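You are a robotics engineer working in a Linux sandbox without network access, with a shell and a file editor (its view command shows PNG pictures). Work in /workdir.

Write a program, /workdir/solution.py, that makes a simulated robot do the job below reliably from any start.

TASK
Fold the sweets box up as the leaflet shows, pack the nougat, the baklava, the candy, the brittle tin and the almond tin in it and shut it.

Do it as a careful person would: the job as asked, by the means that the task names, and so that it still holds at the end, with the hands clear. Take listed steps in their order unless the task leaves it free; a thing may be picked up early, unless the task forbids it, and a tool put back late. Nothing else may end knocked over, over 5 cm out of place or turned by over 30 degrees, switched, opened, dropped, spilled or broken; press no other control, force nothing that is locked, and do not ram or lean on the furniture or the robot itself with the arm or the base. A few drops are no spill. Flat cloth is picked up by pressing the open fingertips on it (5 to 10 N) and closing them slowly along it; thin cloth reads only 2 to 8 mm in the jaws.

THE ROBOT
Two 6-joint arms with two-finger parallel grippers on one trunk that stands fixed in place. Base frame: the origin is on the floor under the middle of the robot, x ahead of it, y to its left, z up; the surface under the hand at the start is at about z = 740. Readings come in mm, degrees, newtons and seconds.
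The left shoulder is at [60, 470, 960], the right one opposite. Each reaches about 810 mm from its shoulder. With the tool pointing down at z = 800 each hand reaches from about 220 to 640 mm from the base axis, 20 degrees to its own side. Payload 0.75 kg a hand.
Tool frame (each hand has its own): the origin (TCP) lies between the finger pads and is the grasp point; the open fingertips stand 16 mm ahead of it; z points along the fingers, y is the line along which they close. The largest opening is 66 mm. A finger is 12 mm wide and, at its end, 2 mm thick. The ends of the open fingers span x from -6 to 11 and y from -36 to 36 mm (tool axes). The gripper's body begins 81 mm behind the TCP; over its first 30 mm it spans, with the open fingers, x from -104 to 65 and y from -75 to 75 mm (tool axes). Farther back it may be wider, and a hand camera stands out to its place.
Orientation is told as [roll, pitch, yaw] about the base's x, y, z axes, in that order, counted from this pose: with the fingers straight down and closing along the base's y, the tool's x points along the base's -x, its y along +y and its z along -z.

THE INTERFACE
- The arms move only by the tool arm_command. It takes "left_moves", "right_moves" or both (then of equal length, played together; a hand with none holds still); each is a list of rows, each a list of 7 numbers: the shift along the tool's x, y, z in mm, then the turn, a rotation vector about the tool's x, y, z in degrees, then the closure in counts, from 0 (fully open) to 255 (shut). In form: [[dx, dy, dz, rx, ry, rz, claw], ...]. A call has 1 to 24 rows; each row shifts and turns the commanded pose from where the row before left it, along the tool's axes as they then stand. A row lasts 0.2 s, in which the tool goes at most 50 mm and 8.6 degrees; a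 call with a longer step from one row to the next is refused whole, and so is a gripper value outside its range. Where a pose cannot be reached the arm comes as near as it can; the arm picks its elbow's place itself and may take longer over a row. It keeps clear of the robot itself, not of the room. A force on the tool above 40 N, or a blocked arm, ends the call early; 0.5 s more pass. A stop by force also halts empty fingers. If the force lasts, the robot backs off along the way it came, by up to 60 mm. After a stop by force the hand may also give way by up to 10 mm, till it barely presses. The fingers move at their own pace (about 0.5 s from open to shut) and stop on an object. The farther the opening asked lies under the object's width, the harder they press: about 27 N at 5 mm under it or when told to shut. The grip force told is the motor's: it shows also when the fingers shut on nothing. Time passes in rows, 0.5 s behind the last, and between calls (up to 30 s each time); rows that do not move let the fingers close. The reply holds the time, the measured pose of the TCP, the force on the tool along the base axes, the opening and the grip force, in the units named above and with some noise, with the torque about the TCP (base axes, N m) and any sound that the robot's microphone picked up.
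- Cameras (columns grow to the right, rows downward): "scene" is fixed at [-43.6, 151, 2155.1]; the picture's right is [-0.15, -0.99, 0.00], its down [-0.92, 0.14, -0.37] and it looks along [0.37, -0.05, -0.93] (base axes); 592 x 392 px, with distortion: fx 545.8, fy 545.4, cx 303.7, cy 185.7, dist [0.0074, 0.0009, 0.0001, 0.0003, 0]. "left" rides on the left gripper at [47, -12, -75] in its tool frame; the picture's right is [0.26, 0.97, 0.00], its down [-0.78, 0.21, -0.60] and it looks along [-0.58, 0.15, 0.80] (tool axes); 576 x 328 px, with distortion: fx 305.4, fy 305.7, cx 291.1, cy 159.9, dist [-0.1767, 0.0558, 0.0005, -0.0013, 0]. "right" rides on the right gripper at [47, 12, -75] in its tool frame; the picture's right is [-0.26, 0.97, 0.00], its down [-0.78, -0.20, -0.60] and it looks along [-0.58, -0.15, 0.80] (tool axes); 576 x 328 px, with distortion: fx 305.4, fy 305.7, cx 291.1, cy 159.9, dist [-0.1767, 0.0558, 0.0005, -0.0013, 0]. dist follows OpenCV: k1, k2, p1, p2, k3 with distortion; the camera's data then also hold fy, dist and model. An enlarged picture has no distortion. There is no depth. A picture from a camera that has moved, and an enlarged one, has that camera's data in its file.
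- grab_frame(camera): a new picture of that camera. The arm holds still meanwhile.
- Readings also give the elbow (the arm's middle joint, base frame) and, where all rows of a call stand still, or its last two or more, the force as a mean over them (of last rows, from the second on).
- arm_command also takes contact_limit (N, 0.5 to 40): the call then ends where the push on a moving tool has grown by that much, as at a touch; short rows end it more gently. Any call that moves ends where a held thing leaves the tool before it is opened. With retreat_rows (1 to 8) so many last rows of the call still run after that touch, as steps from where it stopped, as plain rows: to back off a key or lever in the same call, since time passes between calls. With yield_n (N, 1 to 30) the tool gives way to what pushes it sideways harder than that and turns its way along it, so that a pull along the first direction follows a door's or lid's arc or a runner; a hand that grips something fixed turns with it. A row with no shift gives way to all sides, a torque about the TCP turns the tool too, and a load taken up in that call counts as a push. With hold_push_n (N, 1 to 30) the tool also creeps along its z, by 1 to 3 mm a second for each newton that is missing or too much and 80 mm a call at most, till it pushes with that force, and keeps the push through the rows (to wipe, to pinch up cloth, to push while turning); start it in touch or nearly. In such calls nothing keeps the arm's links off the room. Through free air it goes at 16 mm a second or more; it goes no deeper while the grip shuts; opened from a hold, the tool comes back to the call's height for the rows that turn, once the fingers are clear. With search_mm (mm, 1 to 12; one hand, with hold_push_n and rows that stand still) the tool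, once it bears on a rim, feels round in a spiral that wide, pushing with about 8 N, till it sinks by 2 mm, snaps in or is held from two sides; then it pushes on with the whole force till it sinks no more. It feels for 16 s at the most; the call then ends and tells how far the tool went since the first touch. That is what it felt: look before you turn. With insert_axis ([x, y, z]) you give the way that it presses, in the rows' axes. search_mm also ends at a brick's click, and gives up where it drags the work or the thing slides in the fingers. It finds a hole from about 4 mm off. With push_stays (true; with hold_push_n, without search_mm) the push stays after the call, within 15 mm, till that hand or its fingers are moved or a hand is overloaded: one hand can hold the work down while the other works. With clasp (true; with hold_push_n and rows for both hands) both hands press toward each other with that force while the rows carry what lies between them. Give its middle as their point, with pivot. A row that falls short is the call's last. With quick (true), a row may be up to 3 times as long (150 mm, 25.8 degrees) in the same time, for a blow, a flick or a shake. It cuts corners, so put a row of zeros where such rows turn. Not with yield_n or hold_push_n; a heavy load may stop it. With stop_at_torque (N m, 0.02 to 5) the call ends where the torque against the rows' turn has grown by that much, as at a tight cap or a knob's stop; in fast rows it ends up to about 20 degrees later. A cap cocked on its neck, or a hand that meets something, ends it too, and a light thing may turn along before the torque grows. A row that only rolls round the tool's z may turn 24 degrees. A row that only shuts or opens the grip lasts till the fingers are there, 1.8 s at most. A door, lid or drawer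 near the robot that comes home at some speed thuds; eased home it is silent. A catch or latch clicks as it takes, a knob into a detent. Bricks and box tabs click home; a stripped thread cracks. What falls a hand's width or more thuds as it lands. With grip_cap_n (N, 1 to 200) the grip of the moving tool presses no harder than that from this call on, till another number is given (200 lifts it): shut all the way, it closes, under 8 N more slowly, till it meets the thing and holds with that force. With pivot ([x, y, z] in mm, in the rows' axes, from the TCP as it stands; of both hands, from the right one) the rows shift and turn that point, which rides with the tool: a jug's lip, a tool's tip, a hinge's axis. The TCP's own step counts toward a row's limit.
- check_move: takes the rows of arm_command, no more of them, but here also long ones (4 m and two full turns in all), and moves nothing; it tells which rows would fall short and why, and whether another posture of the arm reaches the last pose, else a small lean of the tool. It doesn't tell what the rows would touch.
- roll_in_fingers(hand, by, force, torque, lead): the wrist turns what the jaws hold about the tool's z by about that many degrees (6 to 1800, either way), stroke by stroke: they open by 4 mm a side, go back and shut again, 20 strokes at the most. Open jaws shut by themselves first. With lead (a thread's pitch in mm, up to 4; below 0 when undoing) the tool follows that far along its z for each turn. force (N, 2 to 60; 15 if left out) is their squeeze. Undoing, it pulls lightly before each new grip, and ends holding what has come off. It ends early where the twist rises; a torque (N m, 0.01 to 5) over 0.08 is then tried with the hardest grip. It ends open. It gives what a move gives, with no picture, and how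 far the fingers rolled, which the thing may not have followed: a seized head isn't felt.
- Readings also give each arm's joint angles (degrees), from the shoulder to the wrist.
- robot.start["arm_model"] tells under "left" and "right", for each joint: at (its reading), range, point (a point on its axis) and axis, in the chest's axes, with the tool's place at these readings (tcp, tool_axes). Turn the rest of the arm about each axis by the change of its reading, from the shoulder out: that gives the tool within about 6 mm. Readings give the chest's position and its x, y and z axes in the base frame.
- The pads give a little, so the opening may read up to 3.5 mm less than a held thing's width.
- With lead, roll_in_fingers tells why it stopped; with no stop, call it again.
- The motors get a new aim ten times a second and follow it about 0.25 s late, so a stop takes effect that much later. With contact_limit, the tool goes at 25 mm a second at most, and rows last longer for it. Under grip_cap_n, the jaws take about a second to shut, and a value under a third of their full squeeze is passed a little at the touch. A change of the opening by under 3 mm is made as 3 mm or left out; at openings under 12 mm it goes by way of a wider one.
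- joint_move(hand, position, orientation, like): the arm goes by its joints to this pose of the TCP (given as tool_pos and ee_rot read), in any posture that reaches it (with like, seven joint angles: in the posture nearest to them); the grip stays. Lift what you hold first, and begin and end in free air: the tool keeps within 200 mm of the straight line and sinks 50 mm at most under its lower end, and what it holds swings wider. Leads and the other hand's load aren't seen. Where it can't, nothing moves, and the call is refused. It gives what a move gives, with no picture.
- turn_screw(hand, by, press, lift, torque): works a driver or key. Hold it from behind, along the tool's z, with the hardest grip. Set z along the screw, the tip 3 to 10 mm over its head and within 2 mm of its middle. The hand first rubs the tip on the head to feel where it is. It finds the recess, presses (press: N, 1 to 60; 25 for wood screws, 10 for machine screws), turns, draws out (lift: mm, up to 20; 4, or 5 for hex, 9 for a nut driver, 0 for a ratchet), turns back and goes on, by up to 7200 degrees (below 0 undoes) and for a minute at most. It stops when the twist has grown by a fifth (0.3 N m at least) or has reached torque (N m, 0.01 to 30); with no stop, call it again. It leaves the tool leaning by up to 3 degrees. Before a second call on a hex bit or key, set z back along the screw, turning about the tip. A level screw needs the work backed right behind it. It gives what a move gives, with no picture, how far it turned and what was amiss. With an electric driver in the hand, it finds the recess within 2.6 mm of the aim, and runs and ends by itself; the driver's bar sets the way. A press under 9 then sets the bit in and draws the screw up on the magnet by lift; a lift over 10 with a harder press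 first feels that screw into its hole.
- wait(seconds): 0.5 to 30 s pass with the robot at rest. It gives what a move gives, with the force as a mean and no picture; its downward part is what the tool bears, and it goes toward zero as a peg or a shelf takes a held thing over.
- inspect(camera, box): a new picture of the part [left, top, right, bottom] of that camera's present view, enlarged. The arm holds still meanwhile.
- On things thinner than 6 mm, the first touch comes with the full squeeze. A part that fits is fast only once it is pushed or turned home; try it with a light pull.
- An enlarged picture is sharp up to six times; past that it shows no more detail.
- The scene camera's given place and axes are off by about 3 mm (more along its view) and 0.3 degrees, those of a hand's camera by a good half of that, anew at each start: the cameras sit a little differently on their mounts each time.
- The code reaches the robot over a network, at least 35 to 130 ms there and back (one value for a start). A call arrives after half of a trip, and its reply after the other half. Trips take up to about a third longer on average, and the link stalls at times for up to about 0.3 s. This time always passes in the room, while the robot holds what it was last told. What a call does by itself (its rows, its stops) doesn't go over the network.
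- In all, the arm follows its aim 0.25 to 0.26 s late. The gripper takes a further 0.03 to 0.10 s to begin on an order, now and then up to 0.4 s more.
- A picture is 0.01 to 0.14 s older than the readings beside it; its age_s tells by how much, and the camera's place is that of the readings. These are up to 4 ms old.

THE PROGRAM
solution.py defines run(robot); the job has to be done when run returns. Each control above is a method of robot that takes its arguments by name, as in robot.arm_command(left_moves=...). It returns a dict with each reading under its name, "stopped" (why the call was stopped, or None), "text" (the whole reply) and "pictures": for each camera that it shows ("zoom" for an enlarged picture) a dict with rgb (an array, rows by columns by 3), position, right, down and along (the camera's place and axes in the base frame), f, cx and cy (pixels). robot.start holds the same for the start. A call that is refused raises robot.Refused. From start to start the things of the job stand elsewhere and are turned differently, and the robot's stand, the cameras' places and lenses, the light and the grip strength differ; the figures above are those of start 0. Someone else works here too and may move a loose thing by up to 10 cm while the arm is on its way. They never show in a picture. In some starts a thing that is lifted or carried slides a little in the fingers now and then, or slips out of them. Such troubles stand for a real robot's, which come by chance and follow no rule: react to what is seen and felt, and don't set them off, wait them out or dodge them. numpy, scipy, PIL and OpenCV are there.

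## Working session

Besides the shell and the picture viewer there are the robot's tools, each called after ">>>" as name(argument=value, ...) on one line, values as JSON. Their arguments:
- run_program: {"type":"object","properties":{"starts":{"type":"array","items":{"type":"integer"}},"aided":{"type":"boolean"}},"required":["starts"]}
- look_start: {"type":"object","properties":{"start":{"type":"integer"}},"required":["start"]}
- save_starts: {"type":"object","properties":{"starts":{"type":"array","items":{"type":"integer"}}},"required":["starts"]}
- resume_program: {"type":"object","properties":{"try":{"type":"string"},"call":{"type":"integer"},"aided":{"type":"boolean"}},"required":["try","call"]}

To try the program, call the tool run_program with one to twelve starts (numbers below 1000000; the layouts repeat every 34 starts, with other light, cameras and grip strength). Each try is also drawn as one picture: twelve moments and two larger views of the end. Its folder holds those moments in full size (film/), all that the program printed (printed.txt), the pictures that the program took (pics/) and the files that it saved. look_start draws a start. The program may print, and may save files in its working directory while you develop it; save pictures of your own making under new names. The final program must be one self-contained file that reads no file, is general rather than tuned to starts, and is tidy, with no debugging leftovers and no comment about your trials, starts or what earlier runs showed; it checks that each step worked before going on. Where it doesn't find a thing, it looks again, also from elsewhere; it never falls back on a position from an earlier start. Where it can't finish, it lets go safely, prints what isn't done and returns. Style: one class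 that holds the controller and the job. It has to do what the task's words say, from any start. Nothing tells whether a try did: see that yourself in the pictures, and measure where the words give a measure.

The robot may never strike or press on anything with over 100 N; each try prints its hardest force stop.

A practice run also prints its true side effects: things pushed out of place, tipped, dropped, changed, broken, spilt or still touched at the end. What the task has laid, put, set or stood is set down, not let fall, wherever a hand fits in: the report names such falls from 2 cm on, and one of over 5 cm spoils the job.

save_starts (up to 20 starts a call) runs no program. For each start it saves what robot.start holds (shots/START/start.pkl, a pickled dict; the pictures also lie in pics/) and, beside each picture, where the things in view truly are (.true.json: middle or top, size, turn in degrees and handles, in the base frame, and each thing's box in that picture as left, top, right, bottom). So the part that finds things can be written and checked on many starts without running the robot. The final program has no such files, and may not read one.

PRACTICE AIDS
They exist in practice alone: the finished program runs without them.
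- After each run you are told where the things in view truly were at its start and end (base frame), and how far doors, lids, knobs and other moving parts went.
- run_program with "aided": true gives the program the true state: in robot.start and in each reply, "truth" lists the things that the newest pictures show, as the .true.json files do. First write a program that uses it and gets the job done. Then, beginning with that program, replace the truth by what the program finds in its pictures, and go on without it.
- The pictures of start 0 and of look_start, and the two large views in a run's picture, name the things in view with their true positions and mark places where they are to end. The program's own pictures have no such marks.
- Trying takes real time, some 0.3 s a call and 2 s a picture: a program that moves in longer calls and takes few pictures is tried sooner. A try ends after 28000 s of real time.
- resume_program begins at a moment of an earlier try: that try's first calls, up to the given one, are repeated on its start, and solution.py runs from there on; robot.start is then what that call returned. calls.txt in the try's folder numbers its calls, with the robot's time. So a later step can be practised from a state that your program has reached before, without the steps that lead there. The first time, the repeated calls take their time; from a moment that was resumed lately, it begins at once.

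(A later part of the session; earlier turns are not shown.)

>>> run_program(starts=[146,136,137,138,142,150,152,154,155,157], aided=true)

```text
start 146: the program ran to its end; ended at 2341 s after 1330 calls; force stops 0; side effects: none; picture: runs/070_start146/film.png
truly, at the start (base frame, mm): sweets box middle [433.0, -131.0, 741.0], turned 6.0 degrees; nougat middle [568.0, 225.0, 750.0], turned -166.0 degrees; sweets box inside top [433.0, -129.0, 743.0], turned 6.0 degrees; baklava middle [422.0, 321.0, 750.0], turned 78.0 degrees; candy middle [704.0, 298.0, 750.0], turned -155.0 degrees; brittle tin middle [615.0, -404.0, 750.0], turned 37.0 degrees; almond tin middle [630.0, -302.0, 750.0], turned 75.0 degrees; sweets box left lid wing middle [311.0, 73.0, 741.0], turned to 0.0 degrees (shut 90.0, open 0.0); sweets box lid flap middle [398.0, 180.0, 741.0], turned to 0.0 degrees (shut 90.0, open 0.0); sweets box lid middle [409.0, 81.0, 741.0], turned to 0.0 degrees (shut 90.0, open 0.0); sweets box left side middle [324.0, -143.0, 741.0], turned to -0.0 degrees (shut 90.0, open 0.0); sweets box left back ear middle [312.0, -35.0, 741.0], turned to 0.0 degrees (shut 90.0, open 0.0); sweets box left front ear middle [337.0, -252.0, 741.0], turned to -0.0 degrees (shut 90.0, open 0.0); sweets box back wall middle [421.0, -22.0, 741.0], turned to -0.0 degrees (shut 90.0, open 0.0); sweets box right lid wing middle [507.0, 95.0, 741.0], turned to 0.0 degrees (shut 90.0, open 0.0); sweets box front wall middle [445.0, -240.0, 741.0], turned to -0.0 degrees (shut 90.0, open 0.0)
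truly, at the end (base frame, mm): sweets box middle [394.0, -10.0, 741.0], turned 4.0 degrees; nougat middle [342.0, 15.0, 753.0], turned 93.0 degrees; sweets box inside top [394.0, -8.0, 743.0], turned 4.0 degrees; baklava middle [392.0, 14.0, 753.0], turned 93.0 degrees; candy middle [435.0, 20.0, 753.0], turned 93.0 degrees; brittle tin middle [367.0, -47.0, 753.0], turned 119.0 degrees; almond tin middle [428.0, -44.0, 753.0], turned -37.0 degrees; sweets box wall top middle [399.0, -91.0, 792.0], turned to 88.3 degrees (shut 90.0, open 0.0); sweets box front wall middle [399.0, -94.0, 767.0], turned to 89.4 degrees (shut 90.0, open 0.0); sweets box inner wall middle [399.0, -87.0, 767.0], turned to 90.8 degrees (shut 90.0, open 0.0); sweets box lid middle [394.0, -3.0, 789.0], turned to 93.9 degrees (shut 90.0, open 0.0); sweets box right side middle [478.0, -5.0, 767.0], turned to 89.5 degrees (shut 90.0, open 0.0); sweets box right back ear middle [445.0, 74.0, 767.0], turned to 89.4 degrees (shut 90.0, open 0.0); sweets box right lid wing middle [471.0, -1.0, 770.0], turned to 96.6 degrees (shut 90.0, open 0.0); sweets box back wall middle [389.0, 75.0, 767.0], turned to 87.7 degrees (shut 90.0, open 0.0); sweets box left lid wing middle [314.0, -11.0, 770.0], turned to 89.5 degrees (shut 90.0, open 0.0)
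truly, parts that move: sweets box left lid wing turns from 90 (shut) to 0 (open) degrees: 0 at the start, 0 to 157 on the way, 89.5 at the end; sweets box lid flap turns from 90 (shut) to 0 (open) degrees: 0 at the start, 0 to 132.7 on the way, 85.9 at the end; sweets box lid turns from 90 (shut) to 0 (open) degrees: 0 at the start, -0.8 to 93.9 on the way, 93.9 at the end; sweets box left side turns from 90 (shut) to 0 (open) degrees: -0 at the start, -0 to 145 on the way, 89.5 at the end; sweets box left back ear turns from 90 (shut) to 0 (open) degrees: 0 at the start, -24.4 to 141.9 on the way, 89.4 at the end; sweets box left front ear turns from 90 (shut) to 0 (open) degrees: -0 at the start, -24.4 to 141.6 on the way, 89.6 at the end; sweets box back wall turns from 90 (shut) to 0 (open) degrees: -0 at the start, -1.2 to 90.5 on the way, 87.7 at the end; sweets box right lid wing turns from 90 (shut) to 0 (open) degrees: 0 at the start, 0 to 163.4 on the way, 96.6 at the end

start 136: the program ran to its end; ended at 2202 s after 1197 calls; force stops 0; side effects: none; picture: runs/070_start136/film.png
truly, at the start (base frame, mm): sweets box middle [482.0, -75.0, 741.0], turned 25.0 degrees; nougat middle [338.0, 371.0, 750.0], turned -142.0 degrees; sweets box inside top [481.0, -74.0, 743.0], turned 25.0 degrees; baklava middle [515.0, 290.0, 750.0], turned 128.0 degrees; candy middle [539.0, 509.0, 750.0], turned 62.0 degrees; brittle tin middle [419.0, -350.0, 750.0], turned 176.0 degrees; almond tin middle [504.0, -422.0, 750.0], turned 51.0 degrees; sweets box left side middle [383.0, -122.0, 741.0], turned to 0.0 degrees (shut 90.0, open 0.0); sweets box left front ear middle [431.0, -221.0, 741.0], turned to -0.0 degrees (shut 90.0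, open 0.0); sweets box left back ear middle [337.0, -24.0, 741.0], turned to 0.0 degrees (shut 90.0, open 0.0); sweets box front wall middle [529.0, -174.0, 741.0], turned to -0.0 degrees (shut 90.0, open 0.0); sweets box wall top middle [541.0, -200.0, 741.0], turned to -0.0 degrees (shut 90.0, open 0.0); sweets box lid middle [391.0, 118.0, 741.0], turned to 0.0 degrees (shut 90.0, open 0.0); sweets box lid flap middle [348.0, 207.0, 741.0], turned to 0.0 degrees (shut 90.0, open 0.0); sweets box left lid wing middle [300.0, 78.0, 741.0], turned to 0.0 degrees (shut 90.0, open 0.0); sweets box back wall middle [435.0, 24.0, 741.0], turned to -0.0 degrees (shut 90.0, open 0.0)
truly, at the end (base frame, mm): sweets box middle [392.0, -15.0, 741.0], turned 2.0 degrees; nougat middle [341.0, 9.0, 753.0], turned -89.0 degrees; sweets box inside top [392.0, -14.0, 743.0], turned 2.0 degrees; baklava middle [391.0, 9.0, 753.0], turned 92.0 degrees; candy middle [436.0, 11.0, 753.0], turned 92.0 degrees; brittle tin middle [362.0, -54.0, 753.0], turned -109.0 degrees; almond tin middle [423.0, -52.0, 753.0], turned 117.0 degrees; sweets box wall top middle [395.0, -96.0, 792.0], turned to 88.2 degrees (shut 90.0, open 0.0); sweets box front wall middle [395.0, -100.0, 767.0], turned to 89.4 degrees (shut 90.0, open 0.0); sweets box inner wall middle [395.0, -93.0, 767.0], turned to 90.9 degrees (shut 90.0, open 0.0); sweets box lid flap middle [395.0, -88.0, 769.0], turned to 86.7 degrees (shut 90.0, open 0.0); sweets box lid middle [392.0, -8.0, 791.0], turned to 93.0 degrees (shut 90.0, open 0.0); sweets box right lid wing middle [470.0, -8.0, 771.0], turned to 93.5 degrees (shut 90.0, open 0.0); sweets box right side middle [476.0, -12.0, 767.0], turned to 89.6 degrees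 (shut 90.0, open 0.0); sweets box right back ear middle [445.0, 68.0, 767.0], turned to 89.4 degrees (shut 90.0, open 0.0); sweets box back wall middle [389.0, 70.0, 767.0], turned to 87.5 degrees (shut 90.0, open 0.0)
truly, parts that move: sweets box left side turns from 90 (shut) to 0 (open) degrees: 0 at the start, 0 to 141.2 on the way, 89.6 at the end; sweets box left front ear turns from 90 (shut) to 0 (open) degrees: -0 at the start, -13.8 to 137.6 on the way, 89.6 at the end; sweets box left back ear turns from 90 (shut) to 0 (open) degrees: 0 at the start, -13.8 to 143.2 on the way, 89.4 at the end; sweets box front wall turns from 90 (shut) to 0 (open) degrees: -0 at the start, -0.2 to 91.3 on the way, 89.4 at the end; sweets box wall top turns from 90 (shut) to 0 (open) degrees: -0 at the start, -0.3 to 89.6 on the way, 88.2 at the end; sweets box lid turns from 90 (shut) to 0 (open) degrees: 0 at the start, 0 to 94.7 on the way, 93 at the end; sweets box lid flap turns from 90 (shut) to 0 (open) degrees: 0 at the start, 0 to 131.2 on the way, 86.7 at the end; sweets box left lid wing turns from 90 (shut) to 0 (open) degrees: 0 at the start, 0 to 148.6 on the way, 88.4 at the end

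start 137: the program ran to its end; ended at 1991 s after 1051 calls; force stops 0; side effects: none; picture: runs/070_start137/film.png
truly, at the start (base frame, mm): sweets box middle [428.0, -40.0, 741.0], turned -3.0 degrees; nougat middle [507.0, 357.0, 750.0], turned 92.0 degrees; sweets box inside top [428.0, -38.0, 743.0], turned -3.0 degrees; baklava middle [657.0, 304.0, 750.0], turned 46.0 degrees; candy middle [648.0, 418.0, 750.0], turned -111.0 degrees; brittle tin middle [354.0, -309.0, 750.0], turned -163.0 degrees; almond tin middle [518.0, -294.0, 750.0], turned -60.0 degrees; sweets box left front ear middle [313.0, -144.0, 741.0], turned to -0.0 degrees (shut 90.0, open 0.0); sweets box left side middle [319.0, -34.0, 741.0], turned to 0.0 degrees (shut 90.0, open 0.0); sweets box front wall middle [422.0, -149.0, 741.0], turned to -0.0 degrees (shut 90.0, open 0.0); sweets box left lid wing middle [341.0, 182.0, 741.0], turned to 0.0 degrees (shut 90.0, open 0.0); sweets box wall top middle [420.0, -178.0, 741.0], turned to -0.0 degrees (shut 90.0, open 0.0); sweets box lid middle [440.0, 173.0, 741.0], turned to 0.0 degrees (shut 90.0, open 0.0); sweets box inner wall middle [419.0, -206.0, 741.0], turned to 0.0 degrees (shut 90.0, open 0.0); sweets box lid flap middle [445.0, 272.0, 741.0], turned to 0.0 degrees (shut 90.0, open 0.0); sweets box left back ear middle [325.0, 74.0, 741.0], turned to 0.0 degrees (shut 90.0, open 0.0)
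truly, at the end (base frame, mm): sweets box middle [396.0, -12.0, 741.0], turned -1.0 degrees; nougat middle [346.0, 12.0, 753.0], turned 87.0 degrees; sweets box inside top [396.0, -11.0, 743.0], turned -1.0 degrees; baklava middle [392.0, 17.0, 753.0], turned 89.0 degrees; candy middle [438.0, 13.0, 753.0], turned -91.0 degrees; brittle tin middle [363.0, -52.0, 753.0], turned -153.0 degrees; almond tin middle [429.0, -47.0, 753.0], turned -10.0 degrees; sweets box wall top middle [395.0, -93.0, 792.0], turned to 88.8 degrees (shut 90.0, open 0.0); sweets box front wall middle [395.0, -97.0, 767.0], turned to 89.4 degrees (shut 90.0, open 0.0); sweets box inner wall middle [395.0, -89.0, 767.0], turned to 90.4 degrees (shut 90.0, open 0.0); sweets box lid flap middle [395.0, -85.0, 768.0], turned to 86.3 degrees (shut 90.0, open 0.0); sweets box lid middle [396.0, -5.0, 790.0], turned to 93.5 degrees (shut 90.0, open 0.0); sweets box right side middle [480.0, -13.0, 767.0], turned to 89.5 degrees (shut 90.0, open 0.0); sweets box right lid wing middle [475.0, -9.0, 771.0], turned to 90.2 degrees (shut 90.0, open 0.0); sweets box back wall middle [397.0, 73.0, 767.0], turned to 87.5 degrees (shut 90.0, open 0.0); sweets box right back ear middle [453.0, 68.0, 767.0], turned to 89.4 degrees (shut 90.0, open 0.0)
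truly, parts that move: sweets box left front ear turns from 90 (shut) to 0 (open) degrees: -0 at the start, -16 to 137.5 on the way, 89.6 at the end; sweets box left side turns from 90 (shut) to 0 (open) degrees: 0 at the start, 0 to 141.9 on the way, 89.5 at the end; sweets box front wall turns from 90 (shut) to 0 (open) degrees: -0 at the start, -0.2 to 90.8 on the way, 89.4 at the end; sweets box left lid wing turns from 90 (shut) to 0 (open) degrees: 0 at the start, 0 to 150.9 on the way, 88.6 at the end; sweets box wall top turns from 90 (shut) to 0 (open) degrees: -0 at the start, -0.2 to 90.2 on the way, 88.8 at the end; sweets box lid turns from 90 (shut) to 0 (open) degrees: 0 at the start, -1.6 to 93.5 on the way, 93.5 at the end; sweets box inner wall turns from 90 (shut) to 0 (open) degrees: 0 at the start, 0 to 122.2 on the way, 90.4 at the end; sweets box lid flap turns from 90 (shut) to 0 (open) degrees: 0 at the start, 0 to 138.8 on the way, 86.3 at the end

start 138: the program ran to its end; ended at 1989 s after 1131 calls; force stops 0; side effects: none; picture: runs/070_start138/film.png
truly, at the start (base frame, mm): sweets box middle [303.0, -140.0, 741.0], turned 3.0 degrees; nougat middle [383.0, 300.0, 750.0], turned -71.0 degrees; sweets box inside top [302.0, -139.0, 743.0], turned 3.0 degrees; baklava middle [519.0, 355.0, 750.0], turned -150.0 degrees; candy middle [454.0, 217.0, 750.0], turned -14.0 degrees; brittle tin middle [315.0, -461.0, 750.0], turned -64.0 degrees; sweets box right front ear middle [418.0, -244.0, 741.0], turned to -0.0 degrees (shut 90.0, open 0.0); sweets box right lid wing middle [388.0, 82.0, 741.0], turned to 0.0 degrees (shut 90.0, open 0.0); sweets box lid middle [290.0, 72.0, 741.0], turned to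 0.0 degrees (shut 90.0, open 0.0); sweets box front wall middle [309.0, -250.0, 741.0], turned to -0.0 degrees (shut 90.0, open 0.0); sweets box lid flap middle [284.0, 172.0, 741.0], turned to 0.0 degrees (shut 90.0, open 0.0); sweets box wall top middle [311.0, -278.0, 741.0], turned to -0.0 degrees (shut 90.0, open 0.0); sweets box inner wall middle [312.0, -306.0, 741.0], turned to -0.0 degrees (shut 90.0, open 0.0); sweets box right side middle [412.0, -134.0, 741.0], turned to 0.0 degrees (shut 90.0, open 0.0); sweets box back wall middle [296.0, -31.0, 741.0], turned to -0.0 degrees (shut 90.0, open 0.0); sweets box left lid wing middle [191.0, 70.0, 741.0], turned to 0.0 degrees (shut 90.0, open 0.0)
truly, at the end (base frame, mm): sweets box middle [394.0, -16.0, 741.0], turned 2.0 degrees; nougat middle [344.0, 6.0, 753.0], turned -90.0 degrees; sweets box inside top [394.0, -14.0, 743.0], turned 2.0 degrees; baklava middle [391.0, 11.0, 753.0], turned -88.0 degrees; candy middle [439.0, 10.0, 753.0], turned 91.0 degrees; brittle tin middle [364.0, -53.0, 753.0], turned -4.0 degrees; almond tin middle [425.0, -51.0, 753.0], turned -3.0 degrees; sweets box wall top middle [397.0, -97.0, 792.0], turned to 88.5 degrees (shut 90.0, open 0.0); sweets box front wall middle [397.0, -100.0, 767.0], turned to 89.4 degrees (shut 90.0, open 0.0); sweets box inner wall middle [397.0, -93.0, 767.0], turned to 90.7 degrees (shut 90.0, open 0.0); sweets box lid flap middle [397.0, -89.0, 770.0], turned to 86.7 degrees (shut 90.0, open 0.0); sweets box lid middle [394.0, -9.0, 791.0], turned to 93.0 degrees (shut 90.0, open 0.0); sweets box right back ear middle [447.0, 67.0, 767.0], turned to 89.4 degrees (shut 90.0, open 0.0); sweets box right lid wing middle [474.0, -9.0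, 771.0], turned to 89.2 degrees (shut 90.0, open 0.0); sweets box right side middle [478.0, -13.0, 767.0], turned to 89.6 degrees (shut 90.0, open 0.0); sweets box back wall middle [391.0, 69.0, 767.0], turned to 87.5 degrees (shut 90.0, open 0.0)
truly, parts that move: sweets box right front ear turns from 90 (shut) to 0 (open) degrees: -0 at the start, -12.7 to 139.5 on the way, 89.6 at the end; sweets box right lid wing turns from 90 (shut) to 0 (open) degrees: 0 at the start, 0 to 151.1 on the way, 89.2 at the end; sweets box lid turns from 90 (shut) to 0 (open) degrees: 0 at the start, -0.7 to 94.6 on the way, 93 at the end; sweets box front wall turns from 90 (shut) to 0 (open) degrees: -0 at the start, -0.2 to 91 on the way, 89.4 at the end; sweets box lid flap turns from 90 (shut) to 0 (open) degrees: 0 at the start, 0 to 136.1 on the way, 86.7 at the end; sweets box wall top turns from 90 (shut) to 0 (open) degrees: -0 at the start, -0.2 to 89.8 on the way, 88.5 at the end; sweets box inner wall turns from 90 (shut) to 0 (open) degrees: -0 at the start, -0 to 124 on the way, 90.7 at the end; sweets box right side turns from 90 (shut) to 0 (open) degrees: 0 at the start, 0 to 140.7 on the way, 89.6 at the end

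start 142: the program ran to its end; ended at 1955 s after 1024 calls; force stops 0; side effects: none; picture: runs/070_start142/film.png
truly, at the start (base frame, mm): sweets box middle [399.0, -68.0, 741.0], turned 21.0 degrees; nougat middle [361.0, 519.0, 750.0], turned -159.0 degrees; sweets box inside top [398.0, -66.0, 743.0], turned 21.0 degrees; baklava middle [676.0, 336.0, 750.0], turned -5.0 degrees; candy middle [454.0, 353.0, 750.0], turned 44.0 degrees; brittle tin middle [434.0, -457.0, 750.0], turned 131.0 degrees; almond tin middle [477.0, -344.0, 750.0], turned 132.0 degrees; sweets box left side middle [297.0, -107.0, 741.0], turned to 0.0 degrees (shut 90.0, open 0.0); sweets box left front ear middle [337.0, -210.0, 741.0], turned to -0.0 degrees (shut 90.0, open 0.0); sweets box front wall middle [438.0, -170.0, 741.0], turned to -0.0 degrees (shut 90.0, open 0.0); sweets box wall top middle [449.0, -196.0, 741.0], turned to -0.0 degrees (shut 90.0, open 0.0); sweets box left back ear middle [258.0, -6.0, 741.0], turned to 0.0 degrees (shut 90.0, open 0.0); sweets box lid middle [321.0, 131.0, 741.0], turned to -0.0 degrees (shut 90.0, open 0.0); sweets box back wall middle [359.0, 34.0, 741.0], turned to -0.0 degrees (shut 90.0, open 0.0); sweets box inner wall middle [459.0, -222.0, 741.0], turned to -0.0 degrees (shut 90.0, open 0.0); sweets box lid flap middle [285.0, 223.0, 741.0], turned to 0.0 degrees (shut 90.0, open 0.0)
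truly, at the end (base frame, mm): sweets box middle [392.0, -13.0, 741.0], turned 2.0 degrees; nougat middle [338.0, 13.0, 753.0], turned -90.0 degrees; sweets box inside top [392.0, -11.0, 743.0], turned 2.0 degrees; baklava middle [388.0, 12.0, 753.0], turned -88.0 degrees; candy middle [435.0, 17.0, 753.0], turned 92.0 degrees; brittle tin middle [361.0, -52.0, 753.0], turned -145.0 degrees; almond tin middle [423.0, -50.0, 753.0], turned -163.0 degrees; sweets box wall top middle [395.0, -94.0, 792.0], turned to 88.6 degrees (shut 90.0, open 0.0); sweets box front wall middle [395.0, -97.0, 767.0], turned to 89.4 degrees (shut 90.0, open 0.0); sweets box inner wall middle [395.0, -90.0, 767.0], turned to 90.6 degrees (shut 90.0, open 0.0); sweets box lid middle [392.0, -6.0, 789.0], turned to 94.2 degrees (shut 90.0, open 0.0); sweets box right side middle [476.0, -9.0, 767.0], turned to 89.6 degrees (shut 90.0, open 0.0); sweets box right lid wing middle [471.0, -5.0, 769.0], turned to 91.4 degrees (shut 90.0, open 0.0); sweets box right back ear middle [445.0, 70.0, 767.0], turned to 89.4 degrees (shut 90.0, open 0.0); sweets box back wall middle [389.0, 72.0, 767.0], turned to 87.6 degrees (shut 90.0, open 0.0); sweets box left side middle [308.0, -16.0, 767.0], turned to 89.6 degrees (shut 90.0, open 0.0)
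truly, parts that move: sweets box left side turns from 90 (shut) to 0 (open) degrees: 0 at the start, 0 to 142.9 on the way, 89.6 at the end; sweets box left front ear turns from 90 (shut) to 0 (open) degrees: -0 at the start, -18.8 to 138.4 on the way, 89.6 at the end; sweets box front wall turns from 90 (shut) to 0 (open) degrees: -0 at the start, -0.2 to 90.6 on the way, 89.4 at the end; sweets box wall top turns from 90 (shut) to 0 (open) degrees: -0 at the start, -0.2 to 89.8 on the way, 88.6 at the end; sweets box left back ear turns from 90 (shut) to 0 (open) degrees: 0 at the start, -18.8 to 141.3 on the way, 89.4 at the end; sweets box lid turns from 90 (shut) to 0 (open) degrees: -0 at the start, -0.1 to 94.2 on the way, 94.2 at the end; sweets box back wall turns from 90 (shut) to 0 (open) degrees: -0 at the start, -1.1 to 90.2 on the way, 87.6 at the end; sweets box inner wall turns from 90 (shut) to 0 (open) degrees: -0 at the start, -0 to 122.9 on the way, 90.6 at the end

start 150: the program ran to its end; ended at 2309 s after 1184 calls; force stops 0; side effects: none; picture: runs/070_start150/film.png
truly, at the start (base frame, mm): sweets box middle [405.0, 50.0, 741.0], turned 173.0 degrees; nougat middle [522.0, 362.0, 750.0], turned 110.0 degrees; sweets box inside top [405.0, 48.0, 743.0], turned 173.0 degrees; baklava middle [693.0, 388.0, 750.0], turned -102.0 degrees; candy middle [303.0, 342.0, 750.0], turned 28.0 degrees; brittle tin middle [460.0, -336.0, 750.0], turned -134.0 degrees; almond tin middle [566.0, -322.0, 750.0], turned -179.0 degrees; sweets box back wall middle [391.0, -59.0, 741.0], turned to -0.0 degrees (shut 90.0, open 0.0); sweets box lid middle [379.0, -162.0, 741.0], turned to 0.0 degrees (shut 90.0, open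 0.0); sweets box right lid wing middle [280.0, -153.0, 741.0], turned to 0.0 degrees (shut 90.0, open 0.0); sweets box right back ear middle [283.0, -45.0, 741.0], turned to 0.0 degrees (shut 90.0, open 0.0); sweets box left lid wing middle [476.0, -177.0, 741.0], turned to 0.0 degrees (shut 90.0, open 0.0); sweets box lid flap middle [366.0, -261.0, 741.0], turned to 0.0 degrees (shut 90.0, open 0.0); sweets box inner wall middle [425.0, 214.0, 741.0], turned to 0.0 degrees (shut 90.0, open 0.0); sweets box left back ear middle [500.0, -72.0, 741.0], turned to 0.0 degrees (shut 90.0, open 0.0); sweets box right side middle [296.0, 63.0, 741.0], turned to 0.0 degrees (shut 90.0, open 0.0)
truly, at the end (base frame, mm): sweets box middle [397.0, 12.0, 741.0], turned 178.0 degrees; nougat middle [447.0, 33.0, 753.0], turned -94.0 degrees; sweets box inside top [397.0, 10.0, 743.0], turned 178.0 degrees; baklava middle [389.0, 32.0, 753.0], turned -91.0 degrees; candy middle [348.0, 38.0, 753.0], turned -92.0 degrees; brittle tin middle [426.0, -32.0, 753.0], turned -74.0 degrees; almond tin middle [361.0, -25.0, 753.0], turned -147.0 degrees; sweets box wall top middle [399.0, 93.0, 792.0], turned to 89.1 degrees (shut 90.0, open 0.0); sweets box left front ear middle [454.0, 91.0, 767.0], turned to 89.6 degrees (shut 90.0, open 0.0); sweets box front wall middle [399.0, 96.0, 767.0], turned to 89.4 degrees (shut 90.0, open 0.0); sweets box inner wall middle [399.0, 89.0, 767.0], turned to 90.0 degrees (shut 90.0, open 0.0); sweets box right front ear middle [344.0, 94.0, 767.0], turned to 89.6 degrees (shut 90.0, open 0.0); sweets box lid middle [397.0, 5.0, 790.0], turned to 93.6 degrees (shut 90.0, open 0.0); sweets box left back ear middle [451.0, -71.0, 767.0],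 turned to 89.4 degrees (shut 90.0, open 0.0); sweets box left side middle [481.0, 9.0, 767.0], turned to 89.4 degrees (shut 90.0, open 0.0); sweets box left lid wing middle [477.0, 5.0, 771.0], turned to 87.9 degrees (shut 90.0, open 0.0)
truly, parts that move: sweets box back wall turns from 90 (shut) to 0 (open) degrees: -0 at the start, -1.2 to 90.5 on the way, 87.5 at the end; sweets box lid turns from 90 (shut) to 0 (open) degrees: 0 at the start, -1.7 to 93.6 on the way, 93.6 at the end; sweets box right lid wing turns from 90 (shut) to 0 (open) degrees: 0 at the start, 0 to 152.1 on the way, 88.9 at the end; sweets box right back ear turns from 90 (shut) to 0 (open) degrees: 0 at the start, -21.1 to 142.8 on the way, 89.4 at the end; sweets box left lid wing turns from 90 (shut) to 0 (open) degrees: 0 at the start, 0 to 147.1 on the way, 87.9 at the end; sweets box lid flap turns from 90 (shut) to 0 (open) degrees: 0 at the start, 0 to 133.6 on the way, 86.2 at the end; sweets box inner wall turns from 90 (shut) to 0 (open) degrees: 0 at the start, 0 to 123.4 on the way, 90 at the end; sweets box left back ear turns from 90 (shut) to 0 (open) degrees: 0 at the start, -12.3 to 142.9 on the way, 89.4 at the end

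start 152: the program ran to its end; ended at 1966 s after 1106 calls; force stops 0; side effects: none; picture: runs/070_start152/film.png
truly, at the start (base frame, mm): sweets box middle [445.0, -47.0, 741.0], turned 26.0 degrees; nougat middle [504.0, 413.0, 750.0], turned 120.0 degrees; sweets box inside top [444.0, -45.0, 743.0], turned 26.0 degrees; baklava middle [351.0, 318.0, 750.0], turned 83.0 degrees; candy middle [603.0, 394.0, 750.0], turned -111.0 degrees; brittle tin middle [501.0, -433.0, 750.0], turned 69.0 degrees; almond tin middle [469.0, -340.0, 750.0], turned 17.0 degrees; sweets box left side middle [347.0, -95.0, 741.0], turned to 0.0 degrees (shut 90.0, open 0.0); sweets box left front ear middle [396.0, -194.0, 741.0], turned to -0.0 degrees (shut 90.0, open 0.0); sweets box left back ear middle [299.0, 3.0, 741.0], turned to 0.0 degrees (shut 90.0, open 0.0); sweets box lid middle [351.0, 145.0, 741.0], turned to -0.0 degrees (shut 90.0, open 0.0); sweets box front wall middle [493.0, -145.0, 741.0], turned to -0.0 degrees (shut 90.0, open 0.0); sweets box left lid wing middle [261.0, 104.0, 741.0], turned to 0.0 degrees (shut 90.0, open 0.0); sweets box wall top middle [506.0, -170.0, 741.0], turned to -0.0 degrees (shut 90.0, open 0.0); sweets box lid flap middle [307.0, 234.0, 741.0], turned to 0.0 degrees (shut 90.0, open 0.0); sweets box back wall middle [397.0, 51.0, 741.0], turned to -0.0 degrees (shut 90.0, open 0.0)
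truly, at the end (base frame, mm): sweets box middle [390.0, -10.0, 741.0], turned -4.0 degrees; nougat middle [341.0, 20.0, 753.0], turned 87.0 degrees; sweets box inside top [390.0, -8.0, 743.0], turned -4.0 degrees; baklava middle [393.0, 16.0, 753.0], turned 86.0 degrees; candy middle [438.0, 15.0, 753.0], turned 85.0 degrees; brittle tin middle [355.0, -46.0, 753.0], turned 148.0 degrees; almond tin middle [417.0, -50.0, 753.0], turned 71.0 degrees; sweets box wall top middle [385.0, -90.0, 792.0], turned to 89.6 degrees (shut 90.0, open 0.0); sweets box right front ear middle [440.0, -94.0, 767.0], turned to 89.6 degrees (shut 90.0, open 0.0); sweets box front wall middle [384.0, -94.0, 767.0], turned to 89.4 degrees (shut 90.0, open 0.0); sweets box inner wall middle [385.0, -87.0, 767.0], turned to 89.6 degrees (shut 90.0, open 0.0); sweets box lid middle [390.0, -3.0, 789.0], turned to 94.0 degrees (shut 90.0, open 0.0); sweets box right side middle [474.0, -15.0, 767.0], turned to 89.5 degrees (shut 90.0, open 0.0); sweets box right lid wing middle [469.0, -10.0, 770.0], turned to 92.9 degrees (shut 90.0, open 0.0); sweets box back wall middle [396.0, 75.0, 767.0], turned to 87.7 degrees (shut 90.0, open 0.0); sweets box right back ear middle [451.0, 67.0, 767.0], turned to 89.4 degrees (shut 90.0, open 0.0)
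truly, parts that move: sweets box left side turns from 90 (shut) to 0 (open) degrees: 0 at the start, 0 to 142 on the way, 89.5 at the end; sweets box left front ear turns from 90 (shut) to 0 (open) degrees: -0 at the start, -16.2 to 139 on the way, 89.6 at the end; sweets box left back ear turns from 90 (shut) to 0 (open) degrees: 0 at the start, -16.2 to 144.5 on the way, 89.4 at the end; sweets box lid turns from 90 (shut) to 0 (open) degrees: -0 at the start, -0.6 to 94 on the way, 94 at the end; sweets box front wall turns from 90 (shut) to 0 (open) degrees: -0 at the start, -0.2 to 90.9 on the way, 89.4 at the end; sweets box left lid wing turns from 90 (shut) to 0 (open) degrees: 0 at the start, 0 to 150.1 on the way, 88.8 at the end; sweets box wall top turns from 90 (shut) to 0 (open) degrees: -0 at the start, -0.2 to 91 on the way, 89.6 at the end; sweets box lid flap turns from 90 (shut) to 0 (open) degrees: 0 at the start, 0 to 141.1 on the way, 85.7 at the end

start 154: the program ran to its end; ended at 2094 s after 1132 calls; force stops 0; side effects: none; picture: runs/070_start154/film.png
truly, at the start (base frame, mm): sweets box middle [324.0, 38.0, 741.0], turned 141.0 degrees; nougat middle [288.0, 317.0, 750.0], turned 46.0 degrees; sweets box inside top [323.0, 36.0, 743.0], turned 141.0 degrees; baklava middle [639.0, 360.0, 750.0], turned 114.0 degrees; candy middle [442.0, 332.0, 750.0], turned 8.0 degrees; brittle tin middle [257.0, -348.0, 750.0], turned 90.0 degrees; almond tin middle [534.0, -456.0, 750.0], turned 179.0 degrees; sweets box left back ear middle [341.0, -115.0, 741.0], turned to 0.0 degrees (shut 90.0, open 0.0); sweets box left side middle [409.0, -31.0, 741.0], turned to -0.0 degrees (shut 90.0, open 0.0); sweets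 box back wall middle [255.0, -48.0, 741.0], turned to -0.0 degrees (shut 90.0, open 0.0); sweets box left lid wing middle [265.0, -193.0, 741.0], turned to 0.0 degrees (shut 90.0, open 0.0); sweets box right front ear middle [307.0, 192.0, 741.0], turned to -0.0 degrees (shut 90.0, open 0.0); sweets box lid middle [190.0, -129.0, 741.0], turned to -0.0 degrees (shut 90.0, open 0.0); sweets box front wall middle [392.0, 123.0, 741.0], turned to -0.0 degrees (shut 90.0, open 0.0); sweets box wall top middle [410.0, 145.0, 741.0], turned to -0.0 degrees (shut 90.0, open 0.0); sweets box right side middle [238.0, 106.0, 741.0], turned to 0.0 degrees (shut 90.0, open 0.0)
truly, at the end (base frame, mm): sweets box middle [391.0, 11.0, 741.0], turned 177.0 degrees; nougat middle [437.0, 30.0, 753.0], turned -92.0 degrees; sweets box inside top [391.0, 9.0, 743.0], turned 177.0 degrees; baklava middle [388.0, 33.0, 753.0], turned -93.0 degrees; candy middle [345.0, 32.0, 753.0], turned -93.0 degrees; brittle tin middle [417.0, -31.0, 753.0], turned 16.0 degrees; almond tin middle [356.0, -28.0, 753.0], turned -146.0 degrees; sweets box wall top middle [394.0, 91.0, 792.0], turned to 88.7 degrees (shut 90.0, open 0.0); sweets box front wall middle [395.0, 95.0, 767.0], turned to 89.4 degrees (shut 90.0, open 0.0); sweets box left front ear middle [449.0, 89.0, 767.0], turned to 89.6 degrees (shut 90.0, open 0.0); sweets box inner wall middle [394.0, 88.0, 767.0], turned to 90.5 degrees (shut 90.0, open 0.0); sweets box right front ear middle [340.0, 94.0, 767.0], turned to 89.6 degrees (shut 90.0, open 0.0); sweets box lid middle [390.0, 3.0, 790.0], turned to 93.5 degrees (shut 90.0, open 0.0); sweets box left back ear middle [443.0, -73.0, 767.0], turned to 89.4 degrees (shut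 90.0, open 0.0); sweets box left side middle [475.0, 7.0, 767.0], turned to 89.6 degrees (shut 90.0, open 0.0); sweets box left lid wing middle [469.0, 3.0, 771.0], turned to 92.0 degrees (shut 90.0, open 0.0)
truly, parts that move: sweets box left back ear turns from 90 (shut) to 0 (open) degrees: 0 at the start, -14.9 to 144.8 on the way, 89.4 at the end; sweets box left side turns from 90 (shut) to 0 (open) degrees: -0 at the start, -0 to 141.8 on the way, 89.6 at the end; sweets box back wall turns from 90 (shut) to 0 (open) degrees: -0 at the start, -0.9 to 90.5 on the way, 87.5 at the end; sweets box left lid wing turns from 90 (shut) to 0 (open) degrees: 0 at the start, 0 to 156 on the way, 92 at the end; sweets box right front ear turns from 90 (shut) to 0 (open) degrees: -0 at the start, -11.5 to 135.7 on the way, 89.6 at the end; sweets box lid turns from 90 (shut) to 0 (open) degrees: -0 at the start, -0.6 to 93.9 on the way, 93.5 at the end; sweets box front wall turns from 90 (shut) to 0 (open) degrees: -0 at the start, -0.2 to 90.9 on the way, 89.4 at the end; sweets box wall top turns from 90 (shut) to 0 (open) degrees: -0 at the start, -0.2 to 90.1 on the way, 88.7 at the end

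start 155: the program ran to its end; ended at 2186 s after 1172 calls; force stops 1, the hardest at 40 N; side effects: none; picture: runs/070_start155/film.png
truly, at the start (base frame, mm): sweets box middle [368.0, -128.0, 741.0], turned -158.0 degrees; nougat middle [285.0, 368.0, 750.0], turned -51.0 degrees; sweets box inside top [369.0, -130.0, 743.0], turned -158.0 degrees; baklava middle [395.0, 248.0, 750.0], turned -15.0 degrees; candy middle [433.0, 388.0, 750.0], turned 71.0 degrees; brittle tin middle [322.0, -467.0, 750.0], turned -80.0 degrees; almond tin middle [353.0, -561.0, 750.0], turned -129.0 degrees; sweets box lid middle [450.0, -325.0, 741.0], turned to 0.0 degrees (shut 90.0, open 0.0); sweets box back wall middle [410.0, -229.0, 741.0], turned to -0.0 degrees (shut 90.0, open 0.0); sweets box left lid wing middle [542.0, -290.0, 741.0], turned to 0.0 degrees (shut 90.0, open 0.0); sweets box left back ear middle [511.0, -187.0, 741.0], turned to 0.0 degrees (shut 90.0, open 0.0); sweets box right lid wing middle [360.0, -366.0, 741.0], turned to 0.0 degrees (shut 90.0, open 0.0); sweets box right back ear middle [309.0, -270.0, 741.0], turned to 0.0 degrees (shut 90.0, open 0.0); sweets box lid flap middle [488.0, -417.0, 741.0], turned to 0.0 degrees (shut 90.0, open 0.0); sweets box left side middle [469.0, -86.0, 741.0], turned to 0.0 degrees (shut 90.0, open 0.0); sweets box right side middle [267.0, -170.0, 741.0], turned to 0.0 degrees (shut 90.0, open 0.0)
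truly, at the end (base frame, mm): sweets box middle [390.0, 10.0, 741.0], turned 180.0 degrees; nougat middle [436.0, 25.0, 753.0], turned 90.0 degrees; sweets box inside top [390.0, 8.0, 743.0], turned 180.0 degrees; baklava middle [388.0, 26.0, 753.0], turned -91.0 degrees; candy middle [344.0, 24.0, 753.0], turned 90.0 degrees; brittle tin middle [421.0, -38.0, 753.0], turned 1.0 degrees; almond tin middle [357.0, -37.0, 753.0], turned -41.0 degrees; sweets box wall top middle [390.0, 91.0, 792.0], turned to 89.8 degrees (shut 90.0, open 0.0); sweets box left front ear middle [445.0, 91.0, 767.0], turned to 89.6 degrees (shut 90.0, open 0.0); sweets box front wall middle [390.0, 94.0, 767.0], turned to 89.4 degrees (shut 90.0, open 0.0); sweets box inner wall middle [390.0, 87.0, 767.0], turned to 89.3 degrees (shut 90.0, open 0.0); sweets box right front ear middle [335.0, 91.0, 767.0], turned to 89.6 degrees (shut 90.0, open 0.0); sweets box lid middle [390.0, 3.0, 789.0], turned to 94.0 degrees (shut 90.0, open 0.0); sweets box left side middle [474.0, 10.0, 767.0], turned to 89.5 degrees (shut 90.0, open 0.0); sweets box left lid wing middle [469.0, 6.0, 770.0], turned to 89.6 degrees (shut 90.0, open 0.0); sweets box left back ear middle [446.0, -71.0, 767.0], turned to 89.4 degrees (shut 90.0, open 0.0)
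truly, parts that move: sweets box lid turns from 90 (shut) to 0 (open) degrees: 0 at the start, -0.2 to 94 on the way, 94 at the end; sweets box back wall turns from 90 (shut) to 0 (open) degrees: -0 at the start, -0.3 to 90.5 on the way, 87.4 at the end; sweets box left lid wing turns from 90 (shut) to 0 (open) degrees: 0 at the start, 0 to 151.8 on the way, 89.6 at the end; sweets box left back ear turns from 90 (shut) to 0 (open) degrees: 0 at the start, -14 to 142.4 on the way, 89.4 at the end; sweets box right lid wing turns from 90 (shut) to 0 (open) degrees: 0 at the start, 0 to 150.5 on the way, 89.1 at the end; sweets box right back ear turns from 90 (shut) to 0 (open) degrees: 0 at the start, -10.9 to 141.3 on the way, 89.4 at the end; sweets box lid flap turns from 90 (shut) to 0 (open) degrees: 0 at the start, 0 to 133.4 on the way, 85.8 at the end; sweets box left side turns from 90 (shut) to 0 (open) degrees: 0 at the start, 0 to 141.3 on the way, 89.5 at the end

start 157: the program ran to its end; ended at 2022 s after 1076 calls; force stops 0; side effects: none; picture: runs/070_start157/film.png
truly, at the start (base frame, mm): sweets box middle [454.0, -133.0, 741.0], turned -3.0 degrees; nougat middle [440.0, 313.0, 750.0], turned -135.0 degrees; sweets box inside top [454.0, -131.0, 743.0], turned -3.0 degrees; baklava middle [630.0, 279.0, 750.0], turned -169.0 degrees; candy middle [294.0, 417.0, 750.0], turned 72.0 degrees; brittle tin middle [577.0, -354.0, 750.0], turned 4.0 degrees; almond tin middle [510.0, -441.0, 750.0], turned -147.0 degrees; sweets box left front ear middle [340.0, -237.0, 741.0], turned to -0.0 degrees (shut 90.0, open 0.0); sweets box front wall middle [449.0, -242.0, 741.0], turned to -0.0 degrees (shut 90.0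, open 0.0); sweets box left lid wing middle [365.0, 88.0, 741.0], turned to 0.0 degrees (shut 90.0, open 0.0); sweets box wall top middle [447.0, -270.0, 741.0], turned to -0.0 degrees (shut 90.0, open 0.0); sweets box left side middle [345.0, -128.0, 741.0], turned to 0.0 degrees (shut 90.0, open 0.0); sweets box inner wall middle [446.0, -298.0, 741.0], turned to 0.0 degrees (shut 90.0, open 0.0); sweets box left back ear middle [350.0, -19.0, 741.0], turned to 0.0 degrees (shut 90.0, open 0.0); sweets box lid middle [464.0, 80.0, 741.0], turned to 0.0 degrees (shut 90.0, open 0.0); sweets box lid flap middle [468.0, 180.0, 741.0], turned to 0.0 degrees (shut 90.0, open 0.0)
truly, at the end (base frame, mm): sweets box middle [392.0, -11.0, 741.0], turned 2.0 degrees; nougat middle [342.0, 13.0, 753.0], turned 89.0 degrees; sweets box inside top [392.0, -9.0, 743.0], turned 2.0 degrees; baklava middle [392.0, 20.0, 753.0], turned -87.0 degrees; candy middle [438.0, 20.0, 753.0], turned -90.0 degrees; brittle tin middle [364.0, -48.0, 753.0], turned 64.0 degrees; almond tin middle [424.0, -48.0, 753.0], turned -92.0 degrees; sweets box wall top middle [394.0, -92.0, 792.0], turned to 89.6 degrees (shut 90.0, open 0.0); sweets box front wall middle [394.0, -95.0, 767.0], turned to 89.4 degrees (shut 90.0, open 0.0); sweets box inner wall middle [394.0, -88.0, 767.0], turned to 89.6 degrees (shut 90.0, open 0.0); sweets box lid flap middle [394.0, -83.0, 768.0], turned to 86.2 degrees (shut 90.0, open 0.0); sweets box lid middle [392.0, -4.0, 790.0], turned to 93.6 degrees (shut 90.0, open 0.0); sweets box right side middle [476.0, -9.0, 767.0], turned to 89.4 degrees (shut 90.0, open 0.0); sweets box right lid wing middle [472.0, -4.0, 771.0], turned to 87.9 degrees (shut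 90.0, open 0.0); sweets box right back ear middle [446.0, 72.0, 767.0], turned to 89.4 degrees (shut 90.0, open 0.0); sweets box back wall middle [390.0, 74.0, 767.0], turned to 87.5 degrees (shut 90.0, open 0.0)
truly, parts that move: sweets box left front ear turns from 90 (shut) to 0 (open) degrees: -0 at the start, -11 to 140.2 on the way, 89.6 at the end; sweets box front wall turns from 90 (shut) to 0 (open) degrees: -0 at the start, -0.2 to 91.3 on the way, 89.4 at the end; sweets box left lid wing turns from 90 (shut) to 0 (open) degrees: 0 at the start, 0 to 152.9 on the way, 89.1 at the end; sweets box wall top turns from 90 (shut) to 0 (open) degrees: -0 at the start, -0.4 to 90.9 on the way, 89.6 at the end; sweets box left side turns from 90 (shut) to 0 (open) degrees: 0 at the start, 0 to 139.9 on the way, 89.4 at the end; sweets box inner wall turns from 90 (shut) to 0 (open) degrees: 0 at the start, -0.1 to 124.1 on the way, 89.6 at the end; sweets box left back ear turns from 90 (shut) to 0 (open) degrees: 0 at the start, -11 to 142.9 on the way, 89.4 at the end; sweets box lid turns from 90 (shut) to 0 (open) degrees: 0 at the start, -0.8 to 93.6 on the way, 93.6 at the end
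```

```bash
cd /workdir; grep -h Trouble runs/070_*/o.txt; python3 dev/fin.py; cp dev/final.py solution.py; wc -l solution.py; ls runs | tail -15
```

```text
Trouble: a pose is out of reach
Trouble: the candy is not where it was
Trouble: the fingers slid on the right wing
Trouble: the fingers slid on the right wing
Trouble: the candy slipped out
Trouble: the nougat is not where it was
Trouble: the candy slipped out
Trouble: the candy is not where it was
Trouble: the brittle tin slipped out
Trouble: stopped in row 7 (left hand): the force on the tool passed its limit at 40 N (the readings are from after the stop); the commanded pose is now the measured one
unused in search_blank {'total'}
missing set() 2047 lines
['print("Trouble:", trouble)', 'print("Trouble:", trouble)', 'print(f"Stopped, because {trouble}. Not done: {\', \'.join(what for what, _ in steps[i:])}.")', 'print("The box is folded, packed and shut.")']
2046 solution.py
068_start112
068_start114
068_start115
068_start117
069_start112
070_start136
070_start137
070_start138
070_start142
070_start146
070_start150
070_start152
070_start154
070_start155
070_start157
```

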